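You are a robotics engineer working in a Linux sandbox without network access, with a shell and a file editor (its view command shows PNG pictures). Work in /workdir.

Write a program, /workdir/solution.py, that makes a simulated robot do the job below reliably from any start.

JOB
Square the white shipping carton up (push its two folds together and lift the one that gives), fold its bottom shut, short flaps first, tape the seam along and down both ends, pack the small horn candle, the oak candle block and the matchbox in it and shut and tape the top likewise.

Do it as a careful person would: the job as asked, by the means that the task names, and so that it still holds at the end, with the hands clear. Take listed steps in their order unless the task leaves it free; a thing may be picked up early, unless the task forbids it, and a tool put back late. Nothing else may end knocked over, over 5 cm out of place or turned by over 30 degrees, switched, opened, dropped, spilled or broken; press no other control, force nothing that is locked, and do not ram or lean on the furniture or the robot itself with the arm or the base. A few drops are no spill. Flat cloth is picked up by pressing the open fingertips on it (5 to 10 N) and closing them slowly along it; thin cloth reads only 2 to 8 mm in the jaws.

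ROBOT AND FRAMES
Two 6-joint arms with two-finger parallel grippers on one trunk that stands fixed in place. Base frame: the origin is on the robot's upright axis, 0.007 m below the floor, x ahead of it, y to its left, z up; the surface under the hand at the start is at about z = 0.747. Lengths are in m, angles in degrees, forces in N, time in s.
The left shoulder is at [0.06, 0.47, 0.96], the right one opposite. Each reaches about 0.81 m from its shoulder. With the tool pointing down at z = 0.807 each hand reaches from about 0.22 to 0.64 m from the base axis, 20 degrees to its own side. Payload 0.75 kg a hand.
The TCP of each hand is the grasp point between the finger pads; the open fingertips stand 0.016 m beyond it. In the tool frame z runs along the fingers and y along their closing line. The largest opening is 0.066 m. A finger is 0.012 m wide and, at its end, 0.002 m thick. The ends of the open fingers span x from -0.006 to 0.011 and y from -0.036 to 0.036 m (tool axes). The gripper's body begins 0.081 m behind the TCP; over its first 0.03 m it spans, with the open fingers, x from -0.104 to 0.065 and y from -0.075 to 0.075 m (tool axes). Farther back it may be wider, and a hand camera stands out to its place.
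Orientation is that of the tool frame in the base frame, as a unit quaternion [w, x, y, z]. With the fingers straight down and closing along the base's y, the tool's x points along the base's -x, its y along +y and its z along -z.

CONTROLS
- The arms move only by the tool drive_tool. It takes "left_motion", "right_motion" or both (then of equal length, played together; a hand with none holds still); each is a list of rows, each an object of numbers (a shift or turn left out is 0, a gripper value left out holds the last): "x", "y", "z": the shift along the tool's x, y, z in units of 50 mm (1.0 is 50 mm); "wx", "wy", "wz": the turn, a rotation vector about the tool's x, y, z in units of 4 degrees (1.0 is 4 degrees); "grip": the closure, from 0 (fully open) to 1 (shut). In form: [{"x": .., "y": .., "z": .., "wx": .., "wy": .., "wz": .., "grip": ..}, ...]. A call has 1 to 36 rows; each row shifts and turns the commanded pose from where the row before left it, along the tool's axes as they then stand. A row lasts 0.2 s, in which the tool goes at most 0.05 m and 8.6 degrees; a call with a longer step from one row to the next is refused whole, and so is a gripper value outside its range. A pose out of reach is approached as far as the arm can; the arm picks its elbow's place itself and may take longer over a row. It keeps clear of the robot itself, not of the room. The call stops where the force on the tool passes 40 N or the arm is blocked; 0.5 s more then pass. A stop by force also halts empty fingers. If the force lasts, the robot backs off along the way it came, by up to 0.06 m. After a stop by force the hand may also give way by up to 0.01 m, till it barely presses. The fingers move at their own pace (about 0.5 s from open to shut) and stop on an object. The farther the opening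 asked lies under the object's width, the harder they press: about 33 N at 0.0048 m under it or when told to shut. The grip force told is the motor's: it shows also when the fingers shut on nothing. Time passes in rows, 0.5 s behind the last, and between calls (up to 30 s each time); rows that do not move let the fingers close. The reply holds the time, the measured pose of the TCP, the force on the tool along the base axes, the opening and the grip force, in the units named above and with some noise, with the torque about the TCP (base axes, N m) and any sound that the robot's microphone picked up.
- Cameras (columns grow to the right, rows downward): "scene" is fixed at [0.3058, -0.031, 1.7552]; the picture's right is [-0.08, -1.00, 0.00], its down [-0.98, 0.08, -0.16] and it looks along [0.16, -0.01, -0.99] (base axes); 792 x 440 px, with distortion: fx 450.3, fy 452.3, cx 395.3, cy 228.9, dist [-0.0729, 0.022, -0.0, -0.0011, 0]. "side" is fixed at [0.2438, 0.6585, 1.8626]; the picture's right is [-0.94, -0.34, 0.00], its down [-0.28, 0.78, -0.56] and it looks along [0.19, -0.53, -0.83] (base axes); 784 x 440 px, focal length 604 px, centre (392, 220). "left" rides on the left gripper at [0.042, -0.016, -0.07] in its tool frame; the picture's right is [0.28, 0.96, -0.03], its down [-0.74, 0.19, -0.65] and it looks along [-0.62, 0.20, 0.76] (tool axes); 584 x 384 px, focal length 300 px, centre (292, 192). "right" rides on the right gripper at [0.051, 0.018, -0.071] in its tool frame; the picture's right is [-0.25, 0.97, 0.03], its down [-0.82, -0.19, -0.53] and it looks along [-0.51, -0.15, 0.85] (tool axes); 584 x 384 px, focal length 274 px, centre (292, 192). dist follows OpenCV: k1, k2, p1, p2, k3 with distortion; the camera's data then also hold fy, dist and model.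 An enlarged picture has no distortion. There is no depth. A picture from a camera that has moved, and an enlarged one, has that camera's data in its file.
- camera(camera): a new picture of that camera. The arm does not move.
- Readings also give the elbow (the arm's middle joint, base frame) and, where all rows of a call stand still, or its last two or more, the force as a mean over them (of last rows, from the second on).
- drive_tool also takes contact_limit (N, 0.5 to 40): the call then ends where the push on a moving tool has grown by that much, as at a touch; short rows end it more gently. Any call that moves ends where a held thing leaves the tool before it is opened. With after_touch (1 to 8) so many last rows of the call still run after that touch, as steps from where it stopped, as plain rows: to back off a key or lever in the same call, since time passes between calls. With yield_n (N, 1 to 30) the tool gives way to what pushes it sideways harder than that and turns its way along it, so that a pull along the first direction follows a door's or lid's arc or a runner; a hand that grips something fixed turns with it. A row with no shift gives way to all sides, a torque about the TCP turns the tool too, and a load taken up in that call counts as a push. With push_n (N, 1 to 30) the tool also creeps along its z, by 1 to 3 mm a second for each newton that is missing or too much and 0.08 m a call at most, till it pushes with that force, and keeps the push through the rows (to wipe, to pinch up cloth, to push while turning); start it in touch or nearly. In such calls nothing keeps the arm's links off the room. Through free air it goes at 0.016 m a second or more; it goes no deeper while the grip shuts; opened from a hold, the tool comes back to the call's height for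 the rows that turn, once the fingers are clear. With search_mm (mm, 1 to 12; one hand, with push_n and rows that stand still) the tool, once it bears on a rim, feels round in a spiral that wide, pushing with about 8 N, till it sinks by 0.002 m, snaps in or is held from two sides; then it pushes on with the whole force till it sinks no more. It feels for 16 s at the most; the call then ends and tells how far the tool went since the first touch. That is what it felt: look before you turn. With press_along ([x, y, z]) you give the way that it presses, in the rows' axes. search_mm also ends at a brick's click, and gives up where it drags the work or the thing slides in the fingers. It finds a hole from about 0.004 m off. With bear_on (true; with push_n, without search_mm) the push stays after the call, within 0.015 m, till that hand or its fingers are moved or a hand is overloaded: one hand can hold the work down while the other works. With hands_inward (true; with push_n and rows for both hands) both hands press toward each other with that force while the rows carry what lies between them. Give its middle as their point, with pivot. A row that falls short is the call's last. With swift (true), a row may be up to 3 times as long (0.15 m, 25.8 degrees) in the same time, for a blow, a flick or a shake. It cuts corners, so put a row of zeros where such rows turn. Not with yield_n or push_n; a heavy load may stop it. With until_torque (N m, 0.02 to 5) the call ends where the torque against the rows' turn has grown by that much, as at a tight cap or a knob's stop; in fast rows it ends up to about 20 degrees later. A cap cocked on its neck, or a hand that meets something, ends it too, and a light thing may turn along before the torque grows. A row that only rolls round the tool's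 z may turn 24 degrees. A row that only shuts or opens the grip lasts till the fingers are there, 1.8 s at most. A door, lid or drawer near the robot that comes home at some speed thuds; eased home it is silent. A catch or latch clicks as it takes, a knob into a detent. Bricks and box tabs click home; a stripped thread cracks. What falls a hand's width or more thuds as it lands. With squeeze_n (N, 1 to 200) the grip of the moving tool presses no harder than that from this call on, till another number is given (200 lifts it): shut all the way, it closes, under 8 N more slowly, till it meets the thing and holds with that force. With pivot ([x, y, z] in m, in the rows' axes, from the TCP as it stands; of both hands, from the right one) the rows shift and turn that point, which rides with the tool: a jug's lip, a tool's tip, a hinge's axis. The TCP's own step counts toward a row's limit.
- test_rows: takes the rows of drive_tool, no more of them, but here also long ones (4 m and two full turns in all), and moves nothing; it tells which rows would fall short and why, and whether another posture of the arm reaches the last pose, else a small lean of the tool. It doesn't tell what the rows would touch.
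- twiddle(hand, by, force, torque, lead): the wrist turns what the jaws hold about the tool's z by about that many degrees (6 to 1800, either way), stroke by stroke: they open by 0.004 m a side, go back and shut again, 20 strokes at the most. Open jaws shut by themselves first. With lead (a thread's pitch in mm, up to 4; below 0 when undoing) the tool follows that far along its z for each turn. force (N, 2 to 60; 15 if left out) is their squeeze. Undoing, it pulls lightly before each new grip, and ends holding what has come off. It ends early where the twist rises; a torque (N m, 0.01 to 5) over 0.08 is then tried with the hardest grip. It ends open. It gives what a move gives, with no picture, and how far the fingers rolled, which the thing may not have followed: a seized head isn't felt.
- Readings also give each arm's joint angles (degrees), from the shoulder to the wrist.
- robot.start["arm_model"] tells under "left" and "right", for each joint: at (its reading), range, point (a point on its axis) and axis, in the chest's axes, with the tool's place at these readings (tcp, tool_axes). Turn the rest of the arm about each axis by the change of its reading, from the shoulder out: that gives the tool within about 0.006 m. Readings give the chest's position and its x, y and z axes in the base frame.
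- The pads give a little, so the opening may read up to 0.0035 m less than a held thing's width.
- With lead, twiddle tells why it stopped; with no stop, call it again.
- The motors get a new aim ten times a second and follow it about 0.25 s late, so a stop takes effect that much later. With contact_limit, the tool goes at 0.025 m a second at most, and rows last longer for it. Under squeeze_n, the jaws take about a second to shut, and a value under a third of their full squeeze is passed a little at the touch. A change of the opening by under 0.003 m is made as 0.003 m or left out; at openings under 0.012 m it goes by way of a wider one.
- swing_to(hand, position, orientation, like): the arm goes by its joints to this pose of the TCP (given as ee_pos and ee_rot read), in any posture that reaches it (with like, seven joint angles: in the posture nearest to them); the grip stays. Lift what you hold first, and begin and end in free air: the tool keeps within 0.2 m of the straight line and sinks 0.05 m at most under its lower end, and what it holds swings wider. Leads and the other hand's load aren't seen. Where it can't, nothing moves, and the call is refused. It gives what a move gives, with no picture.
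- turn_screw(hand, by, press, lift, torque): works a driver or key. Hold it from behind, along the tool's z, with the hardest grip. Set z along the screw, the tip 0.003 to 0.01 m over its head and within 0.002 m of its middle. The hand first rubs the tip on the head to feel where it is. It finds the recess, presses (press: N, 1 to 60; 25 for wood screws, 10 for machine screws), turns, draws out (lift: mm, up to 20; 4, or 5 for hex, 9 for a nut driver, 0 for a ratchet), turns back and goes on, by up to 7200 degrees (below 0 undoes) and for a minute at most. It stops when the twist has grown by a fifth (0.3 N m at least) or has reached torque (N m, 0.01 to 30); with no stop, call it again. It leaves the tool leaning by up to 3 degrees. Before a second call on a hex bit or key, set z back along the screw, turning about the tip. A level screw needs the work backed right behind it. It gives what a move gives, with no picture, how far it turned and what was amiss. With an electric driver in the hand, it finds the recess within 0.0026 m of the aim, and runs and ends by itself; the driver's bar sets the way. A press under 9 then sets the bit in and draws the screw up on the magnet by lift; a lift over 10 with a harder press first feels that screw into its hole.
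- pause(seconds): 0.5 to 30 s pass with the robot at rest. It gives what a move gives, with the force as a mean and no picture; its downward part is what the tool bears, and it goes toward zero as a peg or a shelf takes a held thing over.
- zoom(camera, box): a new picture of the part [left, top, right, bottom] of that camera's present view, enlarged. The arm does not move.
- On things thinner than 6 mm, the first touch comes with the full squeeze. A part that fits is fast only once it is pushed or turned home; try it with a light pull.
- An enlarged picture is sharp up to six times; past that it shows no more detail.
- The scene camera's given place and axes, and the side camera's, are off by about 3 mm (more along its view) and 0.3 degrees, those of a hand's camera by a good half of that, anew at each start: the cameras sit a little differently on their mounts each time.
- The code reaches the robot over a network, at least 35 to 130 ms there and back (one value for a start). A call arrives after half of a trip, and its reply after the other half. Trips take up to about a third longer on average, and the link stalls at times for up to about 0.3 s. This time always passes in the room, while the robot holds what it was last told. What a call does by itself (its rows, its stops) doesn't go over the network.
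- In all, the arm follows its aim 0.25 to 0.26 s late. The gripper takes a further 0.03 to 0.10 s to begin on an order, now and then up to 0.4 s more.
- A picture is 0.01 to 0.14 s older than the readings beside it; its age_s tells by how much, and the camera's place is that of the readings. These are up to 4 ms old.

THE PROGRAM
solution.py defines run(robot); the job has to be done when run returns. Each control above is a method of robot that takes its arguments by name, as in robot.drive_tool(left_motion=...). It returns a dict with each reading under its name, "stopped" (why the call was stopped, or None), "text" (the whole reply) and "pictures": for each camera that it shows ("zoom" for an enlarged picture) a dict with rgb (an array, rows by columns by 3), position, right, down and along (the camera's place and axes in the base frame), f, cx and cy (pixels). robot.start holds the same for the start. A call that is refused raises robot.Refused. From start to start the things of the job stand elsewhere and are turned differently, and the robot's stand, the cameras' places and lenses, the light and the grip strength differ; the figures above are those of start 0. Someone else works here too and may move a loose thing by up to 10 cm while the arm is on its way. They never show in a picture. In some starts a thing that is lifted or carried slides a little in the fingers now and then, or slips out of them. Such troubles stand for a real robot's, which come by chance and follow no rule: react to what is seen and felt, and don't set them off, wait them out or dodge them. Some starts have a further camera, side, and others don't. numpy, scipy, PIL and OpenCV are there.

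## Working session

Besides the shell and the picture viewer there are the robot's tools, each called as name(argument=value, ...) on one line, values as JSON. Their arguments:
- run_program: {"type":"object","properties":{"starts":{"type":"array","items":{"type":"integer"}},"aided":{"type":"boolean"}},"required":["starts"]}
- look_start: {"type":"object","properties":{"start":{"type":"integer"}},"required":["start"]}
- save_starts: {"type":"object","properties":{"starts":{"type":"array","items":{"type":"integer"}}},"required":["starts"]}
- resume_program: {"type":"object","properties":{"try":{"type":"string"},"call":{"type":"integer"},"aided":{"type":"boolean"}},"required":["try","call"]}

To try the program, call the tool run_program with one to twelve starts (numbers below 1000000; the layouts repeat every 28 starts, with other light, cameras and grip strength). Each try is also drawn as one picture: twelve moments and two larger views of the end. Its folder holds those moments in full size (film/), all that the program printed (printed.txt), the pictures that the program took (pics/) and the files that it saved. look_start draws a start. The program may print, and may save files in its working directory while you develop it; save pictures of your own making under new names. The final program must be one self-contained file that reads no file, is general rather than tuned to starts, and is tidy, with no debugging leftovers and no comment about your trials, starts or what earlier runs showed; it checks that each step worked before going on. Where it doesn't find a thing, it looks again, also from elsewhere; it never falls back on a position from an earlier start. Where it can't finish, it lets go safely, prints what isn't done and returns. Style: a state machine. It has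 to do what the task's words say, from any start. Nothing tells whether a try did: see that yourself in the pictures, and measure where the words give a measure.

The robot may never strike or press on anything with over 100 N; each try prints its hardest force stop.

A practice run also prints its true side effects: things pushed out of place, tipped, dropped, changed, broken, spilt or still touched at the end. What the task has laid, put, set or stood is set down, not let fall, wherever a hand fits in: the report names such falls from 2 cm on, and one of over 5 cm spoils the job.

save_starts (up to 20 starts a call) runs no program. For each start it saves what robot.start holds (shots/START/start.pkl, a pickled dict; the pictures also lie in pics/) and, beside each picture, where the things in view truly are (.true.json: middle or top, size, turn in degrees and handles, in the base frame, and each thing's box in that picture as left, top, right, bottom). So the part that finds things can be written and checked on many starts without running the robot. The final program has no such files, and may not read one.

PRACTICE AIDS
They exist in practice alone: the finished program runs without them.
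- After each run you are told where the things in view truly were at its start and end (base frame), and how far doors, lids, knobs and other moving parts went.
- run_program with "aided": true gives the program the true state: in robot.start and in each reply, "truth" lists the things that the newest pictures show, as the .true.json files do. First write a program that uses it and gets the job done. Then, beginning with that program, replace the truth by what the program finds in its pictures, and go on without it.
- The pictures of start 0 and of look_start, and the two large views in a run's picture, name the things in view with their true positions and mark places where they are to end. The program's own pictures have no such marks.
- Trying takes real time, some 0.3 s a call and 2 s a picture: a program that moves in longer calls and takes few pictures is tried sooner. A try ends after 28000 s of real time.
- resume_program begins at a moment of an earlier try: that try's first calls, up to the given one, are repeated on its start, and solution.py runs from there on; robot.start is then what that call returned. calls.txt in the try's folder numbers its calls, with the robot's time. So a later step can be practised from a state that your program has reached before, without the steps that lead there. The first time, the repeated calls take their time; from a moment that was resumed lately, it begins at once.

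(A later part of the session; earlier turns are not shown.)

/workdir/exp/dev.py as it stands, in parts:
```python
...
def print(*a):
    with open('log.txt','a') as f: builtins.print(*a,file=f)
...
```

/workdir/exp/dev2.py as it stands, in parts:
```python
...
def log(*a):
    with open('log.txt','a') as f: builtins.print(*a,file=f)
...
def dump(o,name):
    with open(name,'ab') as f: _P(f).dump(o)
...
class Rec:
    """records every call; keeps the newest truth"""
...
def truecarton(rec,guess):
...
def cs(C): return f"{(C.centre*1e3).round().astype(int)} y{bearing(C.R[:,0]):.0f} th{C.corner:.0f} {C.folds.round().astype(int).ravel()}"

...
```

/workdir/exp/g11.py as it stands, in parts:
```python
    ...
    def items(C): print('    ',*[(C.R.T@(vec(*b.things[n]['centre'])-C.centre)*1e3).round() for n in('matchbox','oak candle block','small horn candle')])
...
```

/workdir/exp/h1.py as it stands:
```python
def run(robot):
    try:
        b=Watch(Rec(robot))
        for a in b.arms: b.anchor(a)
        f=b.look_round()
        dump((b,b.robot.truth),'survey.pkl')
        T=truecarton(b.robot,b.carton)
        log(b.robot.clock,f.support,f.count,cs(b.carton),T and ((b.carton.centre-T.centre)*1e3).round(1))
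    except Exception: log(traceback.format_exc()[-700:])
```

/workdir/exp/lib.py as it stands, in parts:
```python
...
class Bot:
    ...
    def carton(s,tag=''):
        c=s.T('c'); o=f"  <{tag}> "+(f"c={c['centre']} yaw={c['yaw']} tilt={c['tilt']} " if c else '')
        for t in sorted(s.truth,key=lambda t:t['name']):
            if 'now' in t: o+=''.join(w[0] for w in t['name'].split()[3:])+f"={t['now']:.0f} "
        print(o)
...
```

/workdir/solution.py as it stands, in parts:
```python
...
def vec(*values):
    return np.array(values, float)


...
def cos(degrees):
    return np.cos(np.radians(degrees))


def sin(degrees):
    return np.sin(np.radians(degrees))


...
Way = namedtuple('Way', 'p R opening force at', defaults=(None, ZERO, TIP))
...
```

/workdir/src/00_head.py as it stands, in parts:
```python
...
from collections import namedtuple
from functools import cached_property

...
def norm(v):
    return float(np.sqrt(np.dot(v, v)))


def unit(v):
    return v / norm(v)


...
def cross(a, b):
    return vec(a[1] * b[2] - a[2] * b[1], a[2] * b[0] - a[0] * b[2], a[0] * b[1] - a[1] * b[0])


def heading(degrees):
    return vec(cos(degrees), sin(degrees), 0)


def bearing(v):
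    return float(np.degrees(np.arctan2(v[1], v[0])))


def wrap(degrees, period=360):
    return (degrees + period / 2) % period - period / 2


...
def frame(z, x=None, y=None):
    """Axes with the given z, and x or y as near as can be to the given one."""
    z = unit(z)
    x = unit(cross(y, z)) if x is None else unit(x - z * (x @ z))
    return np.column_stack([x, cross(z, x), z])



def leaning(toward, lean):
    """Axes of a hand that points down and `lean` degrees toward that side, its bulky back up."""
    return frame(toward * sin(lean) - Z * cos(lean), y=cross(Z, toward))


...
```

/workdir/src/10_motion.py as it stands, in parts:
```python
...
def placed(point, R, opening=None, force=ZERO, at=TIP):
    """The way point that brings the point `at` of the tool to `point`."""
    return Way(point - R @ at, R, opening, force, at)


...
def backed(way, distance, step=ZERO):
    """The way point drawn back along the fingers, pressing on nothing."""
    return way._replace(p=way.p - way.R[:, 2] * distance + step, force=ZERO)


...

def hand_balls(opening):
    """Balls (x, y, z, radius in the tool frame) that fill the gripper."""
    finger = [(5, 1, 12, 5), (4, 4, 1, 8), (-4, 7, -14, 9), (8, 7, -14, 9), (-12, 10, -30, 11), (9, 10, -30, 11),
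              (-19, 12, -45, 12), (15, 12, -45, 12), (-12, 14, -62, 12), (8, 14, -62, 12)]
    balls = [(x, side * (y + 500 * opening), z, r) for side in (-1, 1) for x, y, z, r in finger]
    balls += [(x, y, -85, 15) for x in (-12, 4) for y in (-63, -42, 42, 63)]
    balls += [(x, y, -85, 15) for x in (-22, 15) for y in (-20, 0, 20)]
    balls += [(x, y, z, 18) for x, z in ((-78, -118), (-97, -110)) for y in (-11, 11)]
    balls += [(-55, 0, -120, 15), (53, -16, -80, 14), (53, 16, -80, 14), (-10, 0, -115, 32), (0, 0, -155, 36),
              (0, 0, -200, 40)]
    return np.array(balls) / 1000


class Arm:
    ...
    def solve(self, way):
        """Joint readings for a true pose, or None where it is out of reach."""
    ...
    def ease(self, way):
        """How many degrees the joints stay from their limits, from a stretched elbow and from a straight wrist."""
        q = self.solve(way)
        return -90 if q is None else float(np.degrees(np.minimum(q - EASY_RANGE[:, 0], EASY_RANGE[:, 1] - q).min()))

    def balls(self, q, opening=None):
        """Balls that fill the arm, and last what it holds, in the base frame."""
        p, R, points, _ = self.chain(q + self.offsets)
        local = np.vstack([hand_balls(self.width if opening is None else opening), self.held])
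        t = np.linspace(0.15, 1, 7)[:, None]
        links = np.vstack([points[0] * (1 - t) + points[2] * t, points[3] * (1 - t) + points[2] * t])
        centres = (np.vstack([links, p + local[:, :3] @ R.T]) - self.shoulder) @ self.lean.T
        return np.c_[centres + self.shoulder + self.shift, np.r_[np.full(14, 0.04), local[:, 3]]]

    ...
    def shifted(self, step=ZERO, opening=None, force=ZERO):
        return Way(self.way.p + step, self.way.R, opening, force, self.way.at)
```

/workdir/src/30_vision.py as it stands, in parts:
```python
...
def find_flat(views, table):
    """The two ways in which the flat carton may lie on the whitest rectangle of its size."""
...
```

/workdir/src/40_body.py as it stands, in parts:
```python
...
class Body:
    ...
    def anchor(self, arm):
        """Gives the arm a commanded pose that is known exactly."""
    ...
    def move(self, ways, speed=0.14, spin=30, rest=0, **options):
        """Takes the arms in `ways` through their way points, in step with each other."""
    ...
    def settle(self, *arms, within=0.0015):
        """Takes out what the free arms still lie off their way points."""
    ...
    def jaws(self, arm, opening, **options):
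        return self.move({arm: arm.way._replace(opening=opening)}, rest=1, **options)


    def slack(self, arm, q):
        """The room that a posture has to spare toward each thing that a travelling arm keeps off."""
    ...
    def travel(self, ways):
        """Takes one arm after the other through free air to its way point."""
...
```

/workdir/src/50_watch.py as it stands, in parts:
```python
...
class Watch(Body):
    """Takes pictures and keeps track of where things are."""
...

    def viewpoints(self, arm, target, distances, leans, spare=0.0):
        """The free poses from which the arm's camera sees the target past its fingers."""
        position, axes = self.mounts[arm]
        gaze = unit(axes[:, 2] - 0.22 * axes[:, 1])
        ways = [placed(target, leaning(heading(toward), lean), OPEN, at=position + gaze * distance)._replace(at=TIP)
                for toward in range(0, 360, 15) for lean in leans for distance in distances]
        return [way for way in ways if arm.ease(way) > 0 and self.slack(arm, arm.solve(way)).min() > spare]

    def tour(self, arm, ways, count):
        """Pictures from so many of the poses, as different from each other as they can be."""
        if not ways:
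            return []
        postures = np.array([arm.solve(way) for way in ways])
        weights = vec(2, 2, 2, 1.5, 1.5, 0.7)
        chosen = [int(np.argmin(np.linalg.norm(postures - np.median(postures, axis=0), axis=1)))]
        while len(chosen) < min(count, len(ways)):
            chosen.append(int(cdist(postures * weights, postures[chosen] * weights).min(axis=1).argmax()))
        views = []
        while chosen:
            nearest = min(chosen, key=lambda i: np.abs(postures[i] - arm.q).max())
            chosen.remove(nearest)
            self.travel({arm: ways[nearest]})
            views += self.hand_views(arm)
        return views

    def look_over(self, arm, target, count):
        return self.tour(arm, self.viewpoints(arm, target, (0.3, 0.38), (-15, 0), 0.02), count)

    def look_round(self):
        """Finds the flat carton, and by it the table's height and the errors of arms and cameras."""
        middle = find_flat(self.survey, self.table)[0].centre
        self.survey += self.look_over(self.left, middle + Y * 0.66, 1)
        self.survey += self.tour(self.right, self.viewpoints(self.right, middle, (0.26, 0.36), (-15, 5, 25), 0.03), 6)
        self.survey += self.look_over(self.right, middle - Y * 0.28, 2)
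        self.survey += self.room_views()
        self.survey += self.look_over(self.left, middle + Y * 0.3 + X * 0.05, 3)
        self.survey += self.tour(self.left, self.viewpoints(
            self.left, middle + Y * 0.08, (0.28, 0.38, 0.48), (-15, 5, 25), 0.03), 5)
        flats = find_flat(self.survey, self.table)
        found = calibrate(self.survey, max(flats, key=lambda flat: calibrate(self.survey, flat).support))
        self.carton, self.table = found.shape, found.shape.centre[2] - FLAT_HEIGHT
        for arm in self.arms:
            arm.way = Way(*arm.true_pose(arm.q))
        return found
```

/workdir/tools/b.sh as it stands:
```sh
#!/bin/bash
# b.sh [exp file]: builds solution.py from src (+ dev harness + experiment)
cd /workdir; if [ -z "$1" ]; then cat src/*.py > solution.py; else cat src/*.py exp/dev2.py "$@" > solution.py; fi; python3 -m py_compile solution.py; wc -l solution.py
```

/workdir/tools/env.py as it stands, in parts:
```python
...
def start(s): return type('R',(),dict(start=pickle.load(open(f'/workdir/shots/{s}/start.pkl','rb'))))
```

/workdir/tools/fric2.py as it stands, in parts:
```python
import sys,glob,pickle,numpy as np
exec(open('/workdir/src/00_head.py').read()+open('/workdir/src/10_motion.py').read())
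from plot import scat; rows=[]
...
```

```bash
cd /workdir && python3 - <<'E'
m=open('/workdir/src/10_motion.py').read()
m=m.replace("""        t = np.linspace(0.15, 1, 7)[:, None]
        links = np.vstack([points[0] * (1 - t) + points[2] * t, points[3] * (1 - t) + points[2] * t])
""","""        t = np.linspace(0, 0.85, 7)[:, None]
        links = points[2] + np.vstack([(points[0] - points[2]) * t[::-1], (points[3] - points[2]) * t])
""")
m=m.replace("def hand_balls(opening):","@lru_cache(maxsize=64)\ndef hand_balls(opening):")
open('/workdir/src/10_motion.py','w').write(m)
E
sed -i 's/from functools import cached_property/from functools import cached_property, lru_cache/' src/00_head.py
cat > /tmp/t1.py <<'E'
exec(open('/workdir/tools/env.py').read())
class Dry(Watch):
    rows=0; pics=0
    def play(s,steps,**o):
        for a,st in steps.items():
            s.rows+=len(st); a.q,a.way=st[-1]; a.read=a.q
            s.worst=np.minimum(s.worst,np.min([s.slack(a,q) for q,_ in st],axis=0)); s.far=max(s.far,max((a.balls(q)@[1,0,0,1]).max() for q,_ in st))
    def hand_views(s,*a): s.pics+=1; return []
    def room_views(s,*a): return []
for s in range(0,28,1):
    b=Dry(start(s)); b.worst=np.ones(6); b.far=0; t=time.time()
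    try: b.look_round()
    except Trouble as e: print(e)
    print(s,b.rows/5,b.pics,(b.worst*1e3).round().astype(int),round(b.far,2),round(time.time()-t,1))
E
python3 /tmp/t1.py
```

```text
0 47.8 17 [134  83  38 975  79  80] 0.62 2.8
1 49.2 17 [ 76  61  16 975 174  60] 0.62 2.9
2 49.6 17 [133  81  55 975 128  57] 0.7 2.8
3 55.6 17 [ 88  44  31 975 138  85] 0.61 2.9
4 53.0 17 [ 42  42  24 975 154  53] 0.65 2.8
5 29.6 15 [ 71  38  31 975 161  49] 0.66 2.7
6 27.4 15 [121  46  38 975  10  85] 0.67 2.6
7 58.8 17 [100  49  -1 975 178  91] 0.57 2.7
8 55.4 17 [ 73  71  45 975 265  86] 0.65 2.7
9 45.2 17 [ 83  74  32 975 102 101] 0.62 2.6
10 23.0 12 [147  40  37 975  36 103] 0.67 2.5
11 57.2 17 [ 75  77  44 975  83  80] 0.61 2.7
12 53.0 17 [ 62  51  21 975 192  62] 0.62 2.7
13 49.0 17 [119  48  27 975 174  86] 0.64 2.6
14 51.4 17 [ 78  40  10 975 170  85] 0.61 2.7
15 48.2 17 [ 62  35  26 975 163  75] 0.64 2.6
16 55.4 17 [ 92  59  32 975  28  96] 0.6 2.7
17 50.4 17 [118  61  26 975 195 116] 0.62 2.6
18 49.4 17 [ 96  64  52 975 168  85] 0.64 2.6
19 50.4 17 [134  58  52 975 109  96] 0.65 2.6
20 54.4 17 [136  54  20 975 199 100] 0.6 2.7
21 45.6 17 [105  44  26 975 110  77] 0.61 2.6
22 48.2 17 [133  71  54 975 160  67] 0.65 2.6
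23 37.4 17 [112  43  21 975 241 109] 0.67 2.5
24 51.2 17 [ 78  71  22 975 187  85] 0.62 2.6
25 42.8 17 [ 87  80  46 975 100  98] 0.63 2.6
26 49.2 17 [ 66  27  29 975  97  80] 0.63 2.6
27 25.6 12 [143  72  41 975 125  86] 0.62 2.4
```

```bash
cd /workdir && python3 - <<'E'
w=open('/workdir/src/50_watch.py').read()
a=w.index("    def viewpoints("); b=w.index("        postures = np.array(")
w=w[:a]+'''    def viewpoints(self, arm, target, distance, lean, spare=0.0):
        """The free poses from which the arm's camera sees the target past its fingers, the best first."""
        position, axes = self.mounts[arm]
        gaze = unit(axes[:, 2] - 0.22 * axes[:, 1])
        options = itertools.product((0, 0.08, 0.16, 0.24), (0, -17, 17, 32), range(-165, 180, 15))
        for farther, steeper, aside in sorted(options, key=lambda o: o[0] / 0.08 + abs(o[1]) / 25 + abs(o[2]) / 150):
            R = leaning(heading(bearing(target - arm.shoulder) + aside), lean + steeper)
            way = Way(target - R @ (position + gaze * (distance + farther)), R, OPEN)
            if arm.ease(way) > 0 and self.slack(arm, arm.solve(way)).min() > spare:
                yield way

    def tour(self, arm, target, count, distance=0.28):
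        """So many pictures of the target, from poses as different as they can be."""
        ways = list(itertools.islice(self.viewpoints(arm, target, distance, 0, 0.025), count ** 2 * 2))
        if not ways:
            return []
'''+w[b:]
a=w.index("    def look_over("); b=w.index("        flats = ")
w=w[:a]+'''    def look_round(self):
        """Finds the flat carton, and by it the table's height and the errors of arms and cameras."""
        middle = find_flat(self.survey, self.table)[0].centre
        self.survey += self.tour(self.left, middle + Y * 0.7, 1, 0.36)
        self.survey += self.tour(self.right, middle, 6)
        self.survey += self.tour(self.right, middle - Y * 0.28, 2, 0.33)
        self.survey += self.room_views()
        self.survey += self.tour(self.left, middle + Y * 0.3 + X * 0.03, 3)
        self.survey += self.tour(self.left, middle + Y * 0.08, 5)
'''+w[b:]
open('/workdir/src/50_watch.py','w').write(w)
E
python3 /tmp/t1.py | awk '{printf "%s | ", $0} NR%2==0{print ""}'; tools/b.sh exp/h1.py
```

```text
0 41.4 17 [ 76  56  41 975  87  80] 0.61 2.5 | 1 39.6 17 [ 45  60  31 975 177 101] 0.56 2.5 | 
2 42.8 17 [ 80  58  54 975 119 110] 0.65 2.5 | 3 45.2 17 [ 71  50  51 975 145  95] 0.61 2.5 | 
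4 38.4 17 [ 25  32  35 975 152  95] 0.59 2.4 | 5 36.4 17 [ 49  34  26 975 216  98] 0.59 2.5 | 
6 37.8 17 [ 72  36  32 975 167 100] 0.64 2.5 | 7 44.8 17 [ 45  32  47 975 187 100] 0.58 2.5 | 
8 42.6 17 [ 96  79  50 975 123  98] 0.61 2.4 | 9 44.4 17 [131  89  51 975 104  87] 0.61 2.4 | 
10 37.8 17 [118  50  43 975 129 112] 0.64 2.5 | 11 45.2 17 [ 33  40  41 975  88  94] 0.55 2.5 | 
12 44.8 17 [ 44  45  30 975 187  89] 0.54 2.6 | 13 44.8 17 [ 85  58  43 975 175  95] 0.62 2.6 | 
14 39.8 17 [ 61  45  46 975 159 100] 0.58 2.5 | 15 41.6 17 [ 38  29  33 975 163  93] 0.61 2.4 | 
16 43.6 17 [ 60  42  31 975  33  90] 0.63 2.5 | 17 43.8 17 [ 67  36  52 975 197  98] 0.6 2.5 | 
18 36.0 17 [ 61  35  50 975 171 107] 0.64 2.4 | 19 41.0 17 [ 89  38  38 975 111 122] 0.63 2.5 | 
20 43.8 17 [ 53  35  50 975 201  96] 0.58 2.5 | 21 45.2 17 [ 70  41  41 975 113 101] 0.62 2.5 | 
22 48.2 17 [ 71  41  52 975 167 117] 0.63 2.6 | 23 31.8 17 [ 84  28  37 975 265 112] 0.64 2.4 | 
24 36.2 17 [ 47  31  51 975 187 100] 0.61 2.4 | 25 46.6 17 [ 65  48  52 975 100  85] 0.63 2.5 | 
26 41.4 17 [ 46  30  41 975  97 105] 0.59 2.5 | 27 39.4 17 [ 84  14  37 975 165  98] 0.65 2.5 | 
963 solution.py
```

```bash
cd /workdir && cat > exp/h1.py <<'E'
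def gunballs():
    g=[(x,17,0,17) for x in range(-140,-20,24)]+[(35+29*cos(t),-10+29*sin(t),0,27) for t in range(0,360,45)]+[(141.5,51,z,12) for z in(-14,0,14)]+[(118,32,z,14) for z in(-12,12)]+[(92,30,0,25),(55,45,0,20)]
    return np.array([(4-(a+42),17-b,11-c,r) for a,b,c,r in g])/1e3
def run(robot):
    try:
        b=Watch(Rec(robot)); L,Rr=b.arms
        for a in b.arms: b.anchor(a)
        f=b.look_round()
        dump((b,b.robot.truth),'survey.pkl')
        T=truecarton(b.robot,b.carton)
        log(b.robot.clock,f.support,f.count,cs(b.carton),T and ((b.carton.centre-T.centre)*1e3).round(1))
        for name in ('small horn candle','oak candle block','matchbox'):
            t=b.robot.truth[name]; G=vec(*t['centre']); yaws=[t['yaw']+k for k in range(0,360,90 if 'oak' in name else 180)]
            if 'horn' in name: G=G-heading(t['yaw'])*.015-heading(t['yaw']+90)*.019; yaws=[t['yaw']-110]
            G[2]=b.table+.008
            W=[backed(placed(G,leaning(heading(y),l),OPEN),.09) for l in(25,40,10) for y in sorted(yaws,key=lambda y:abs(wrap(y+35)))]
            W=[w for w in W if L.ease(w)>0]
            if W:
                b.travel({L:W[0]}); dump((name,b.hand_views(L),b.robot.truth[name]),'close.pkl')
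        b.tour(L,vec(.42,-.1,.85),1)
        g=b.robot.truth['red tape gun']; G=vec(*g['centre']); e1=heading(g['yaw']); e2=cross(e1,Z)
        w=placed(G-e1*.042+e2*.017-Z*.005,leaning(e1,0),.05)
        b.travel({Rr:backed(w,.11)}); dump(('gun',b.hand_views(Rr),b.robot.truth['red tape gun']),'close.pkl')
        if norm(vec(*b.robot.truth['red tape gun']['centre'])-G)>.004: return log('gun moved')
        b.settle(Rr); b.move({Rr:w},speed=.08); b.jaws(Rr,0); Rr.load=(4.5,vec(-.058,.012,.011)); Rr.held=gunballs(); w=Rr.way
        dump(('gripped',b.hand_views(Rr),b.robot.truth['red tape gun']),'close.pkl')
        b.move({Rr:Rr.shifted(Z*.15)},speed=.06); dump(('lifted',b.hand_views(Rr),b.robot.truth['red tape gun']),'close.pkl')
        b.travel({Rr:placed(vec(.52,-.11,b.table+.12),frame(heading(84),x=Z),at=vec(-.1795,-.034,.011))})
        dump(('held',b.hand_views(Rr,L),b.robot.truth['red tape gun']),'close.pkl')
        b.travel({Rr:backed(w,.15)}); b.move({Rr:w},speed=.06); Rr.load=None; Rr.held=np.zeros((0,4)); b.jaws(Rr,.05); b.move({Rr:Rr.shifted(Z*.15)})
    except Exception: log(traceback.format_exc()[-500:])
E
tools/b.sh exp/h1.py
```

```text
985 solution.py
```

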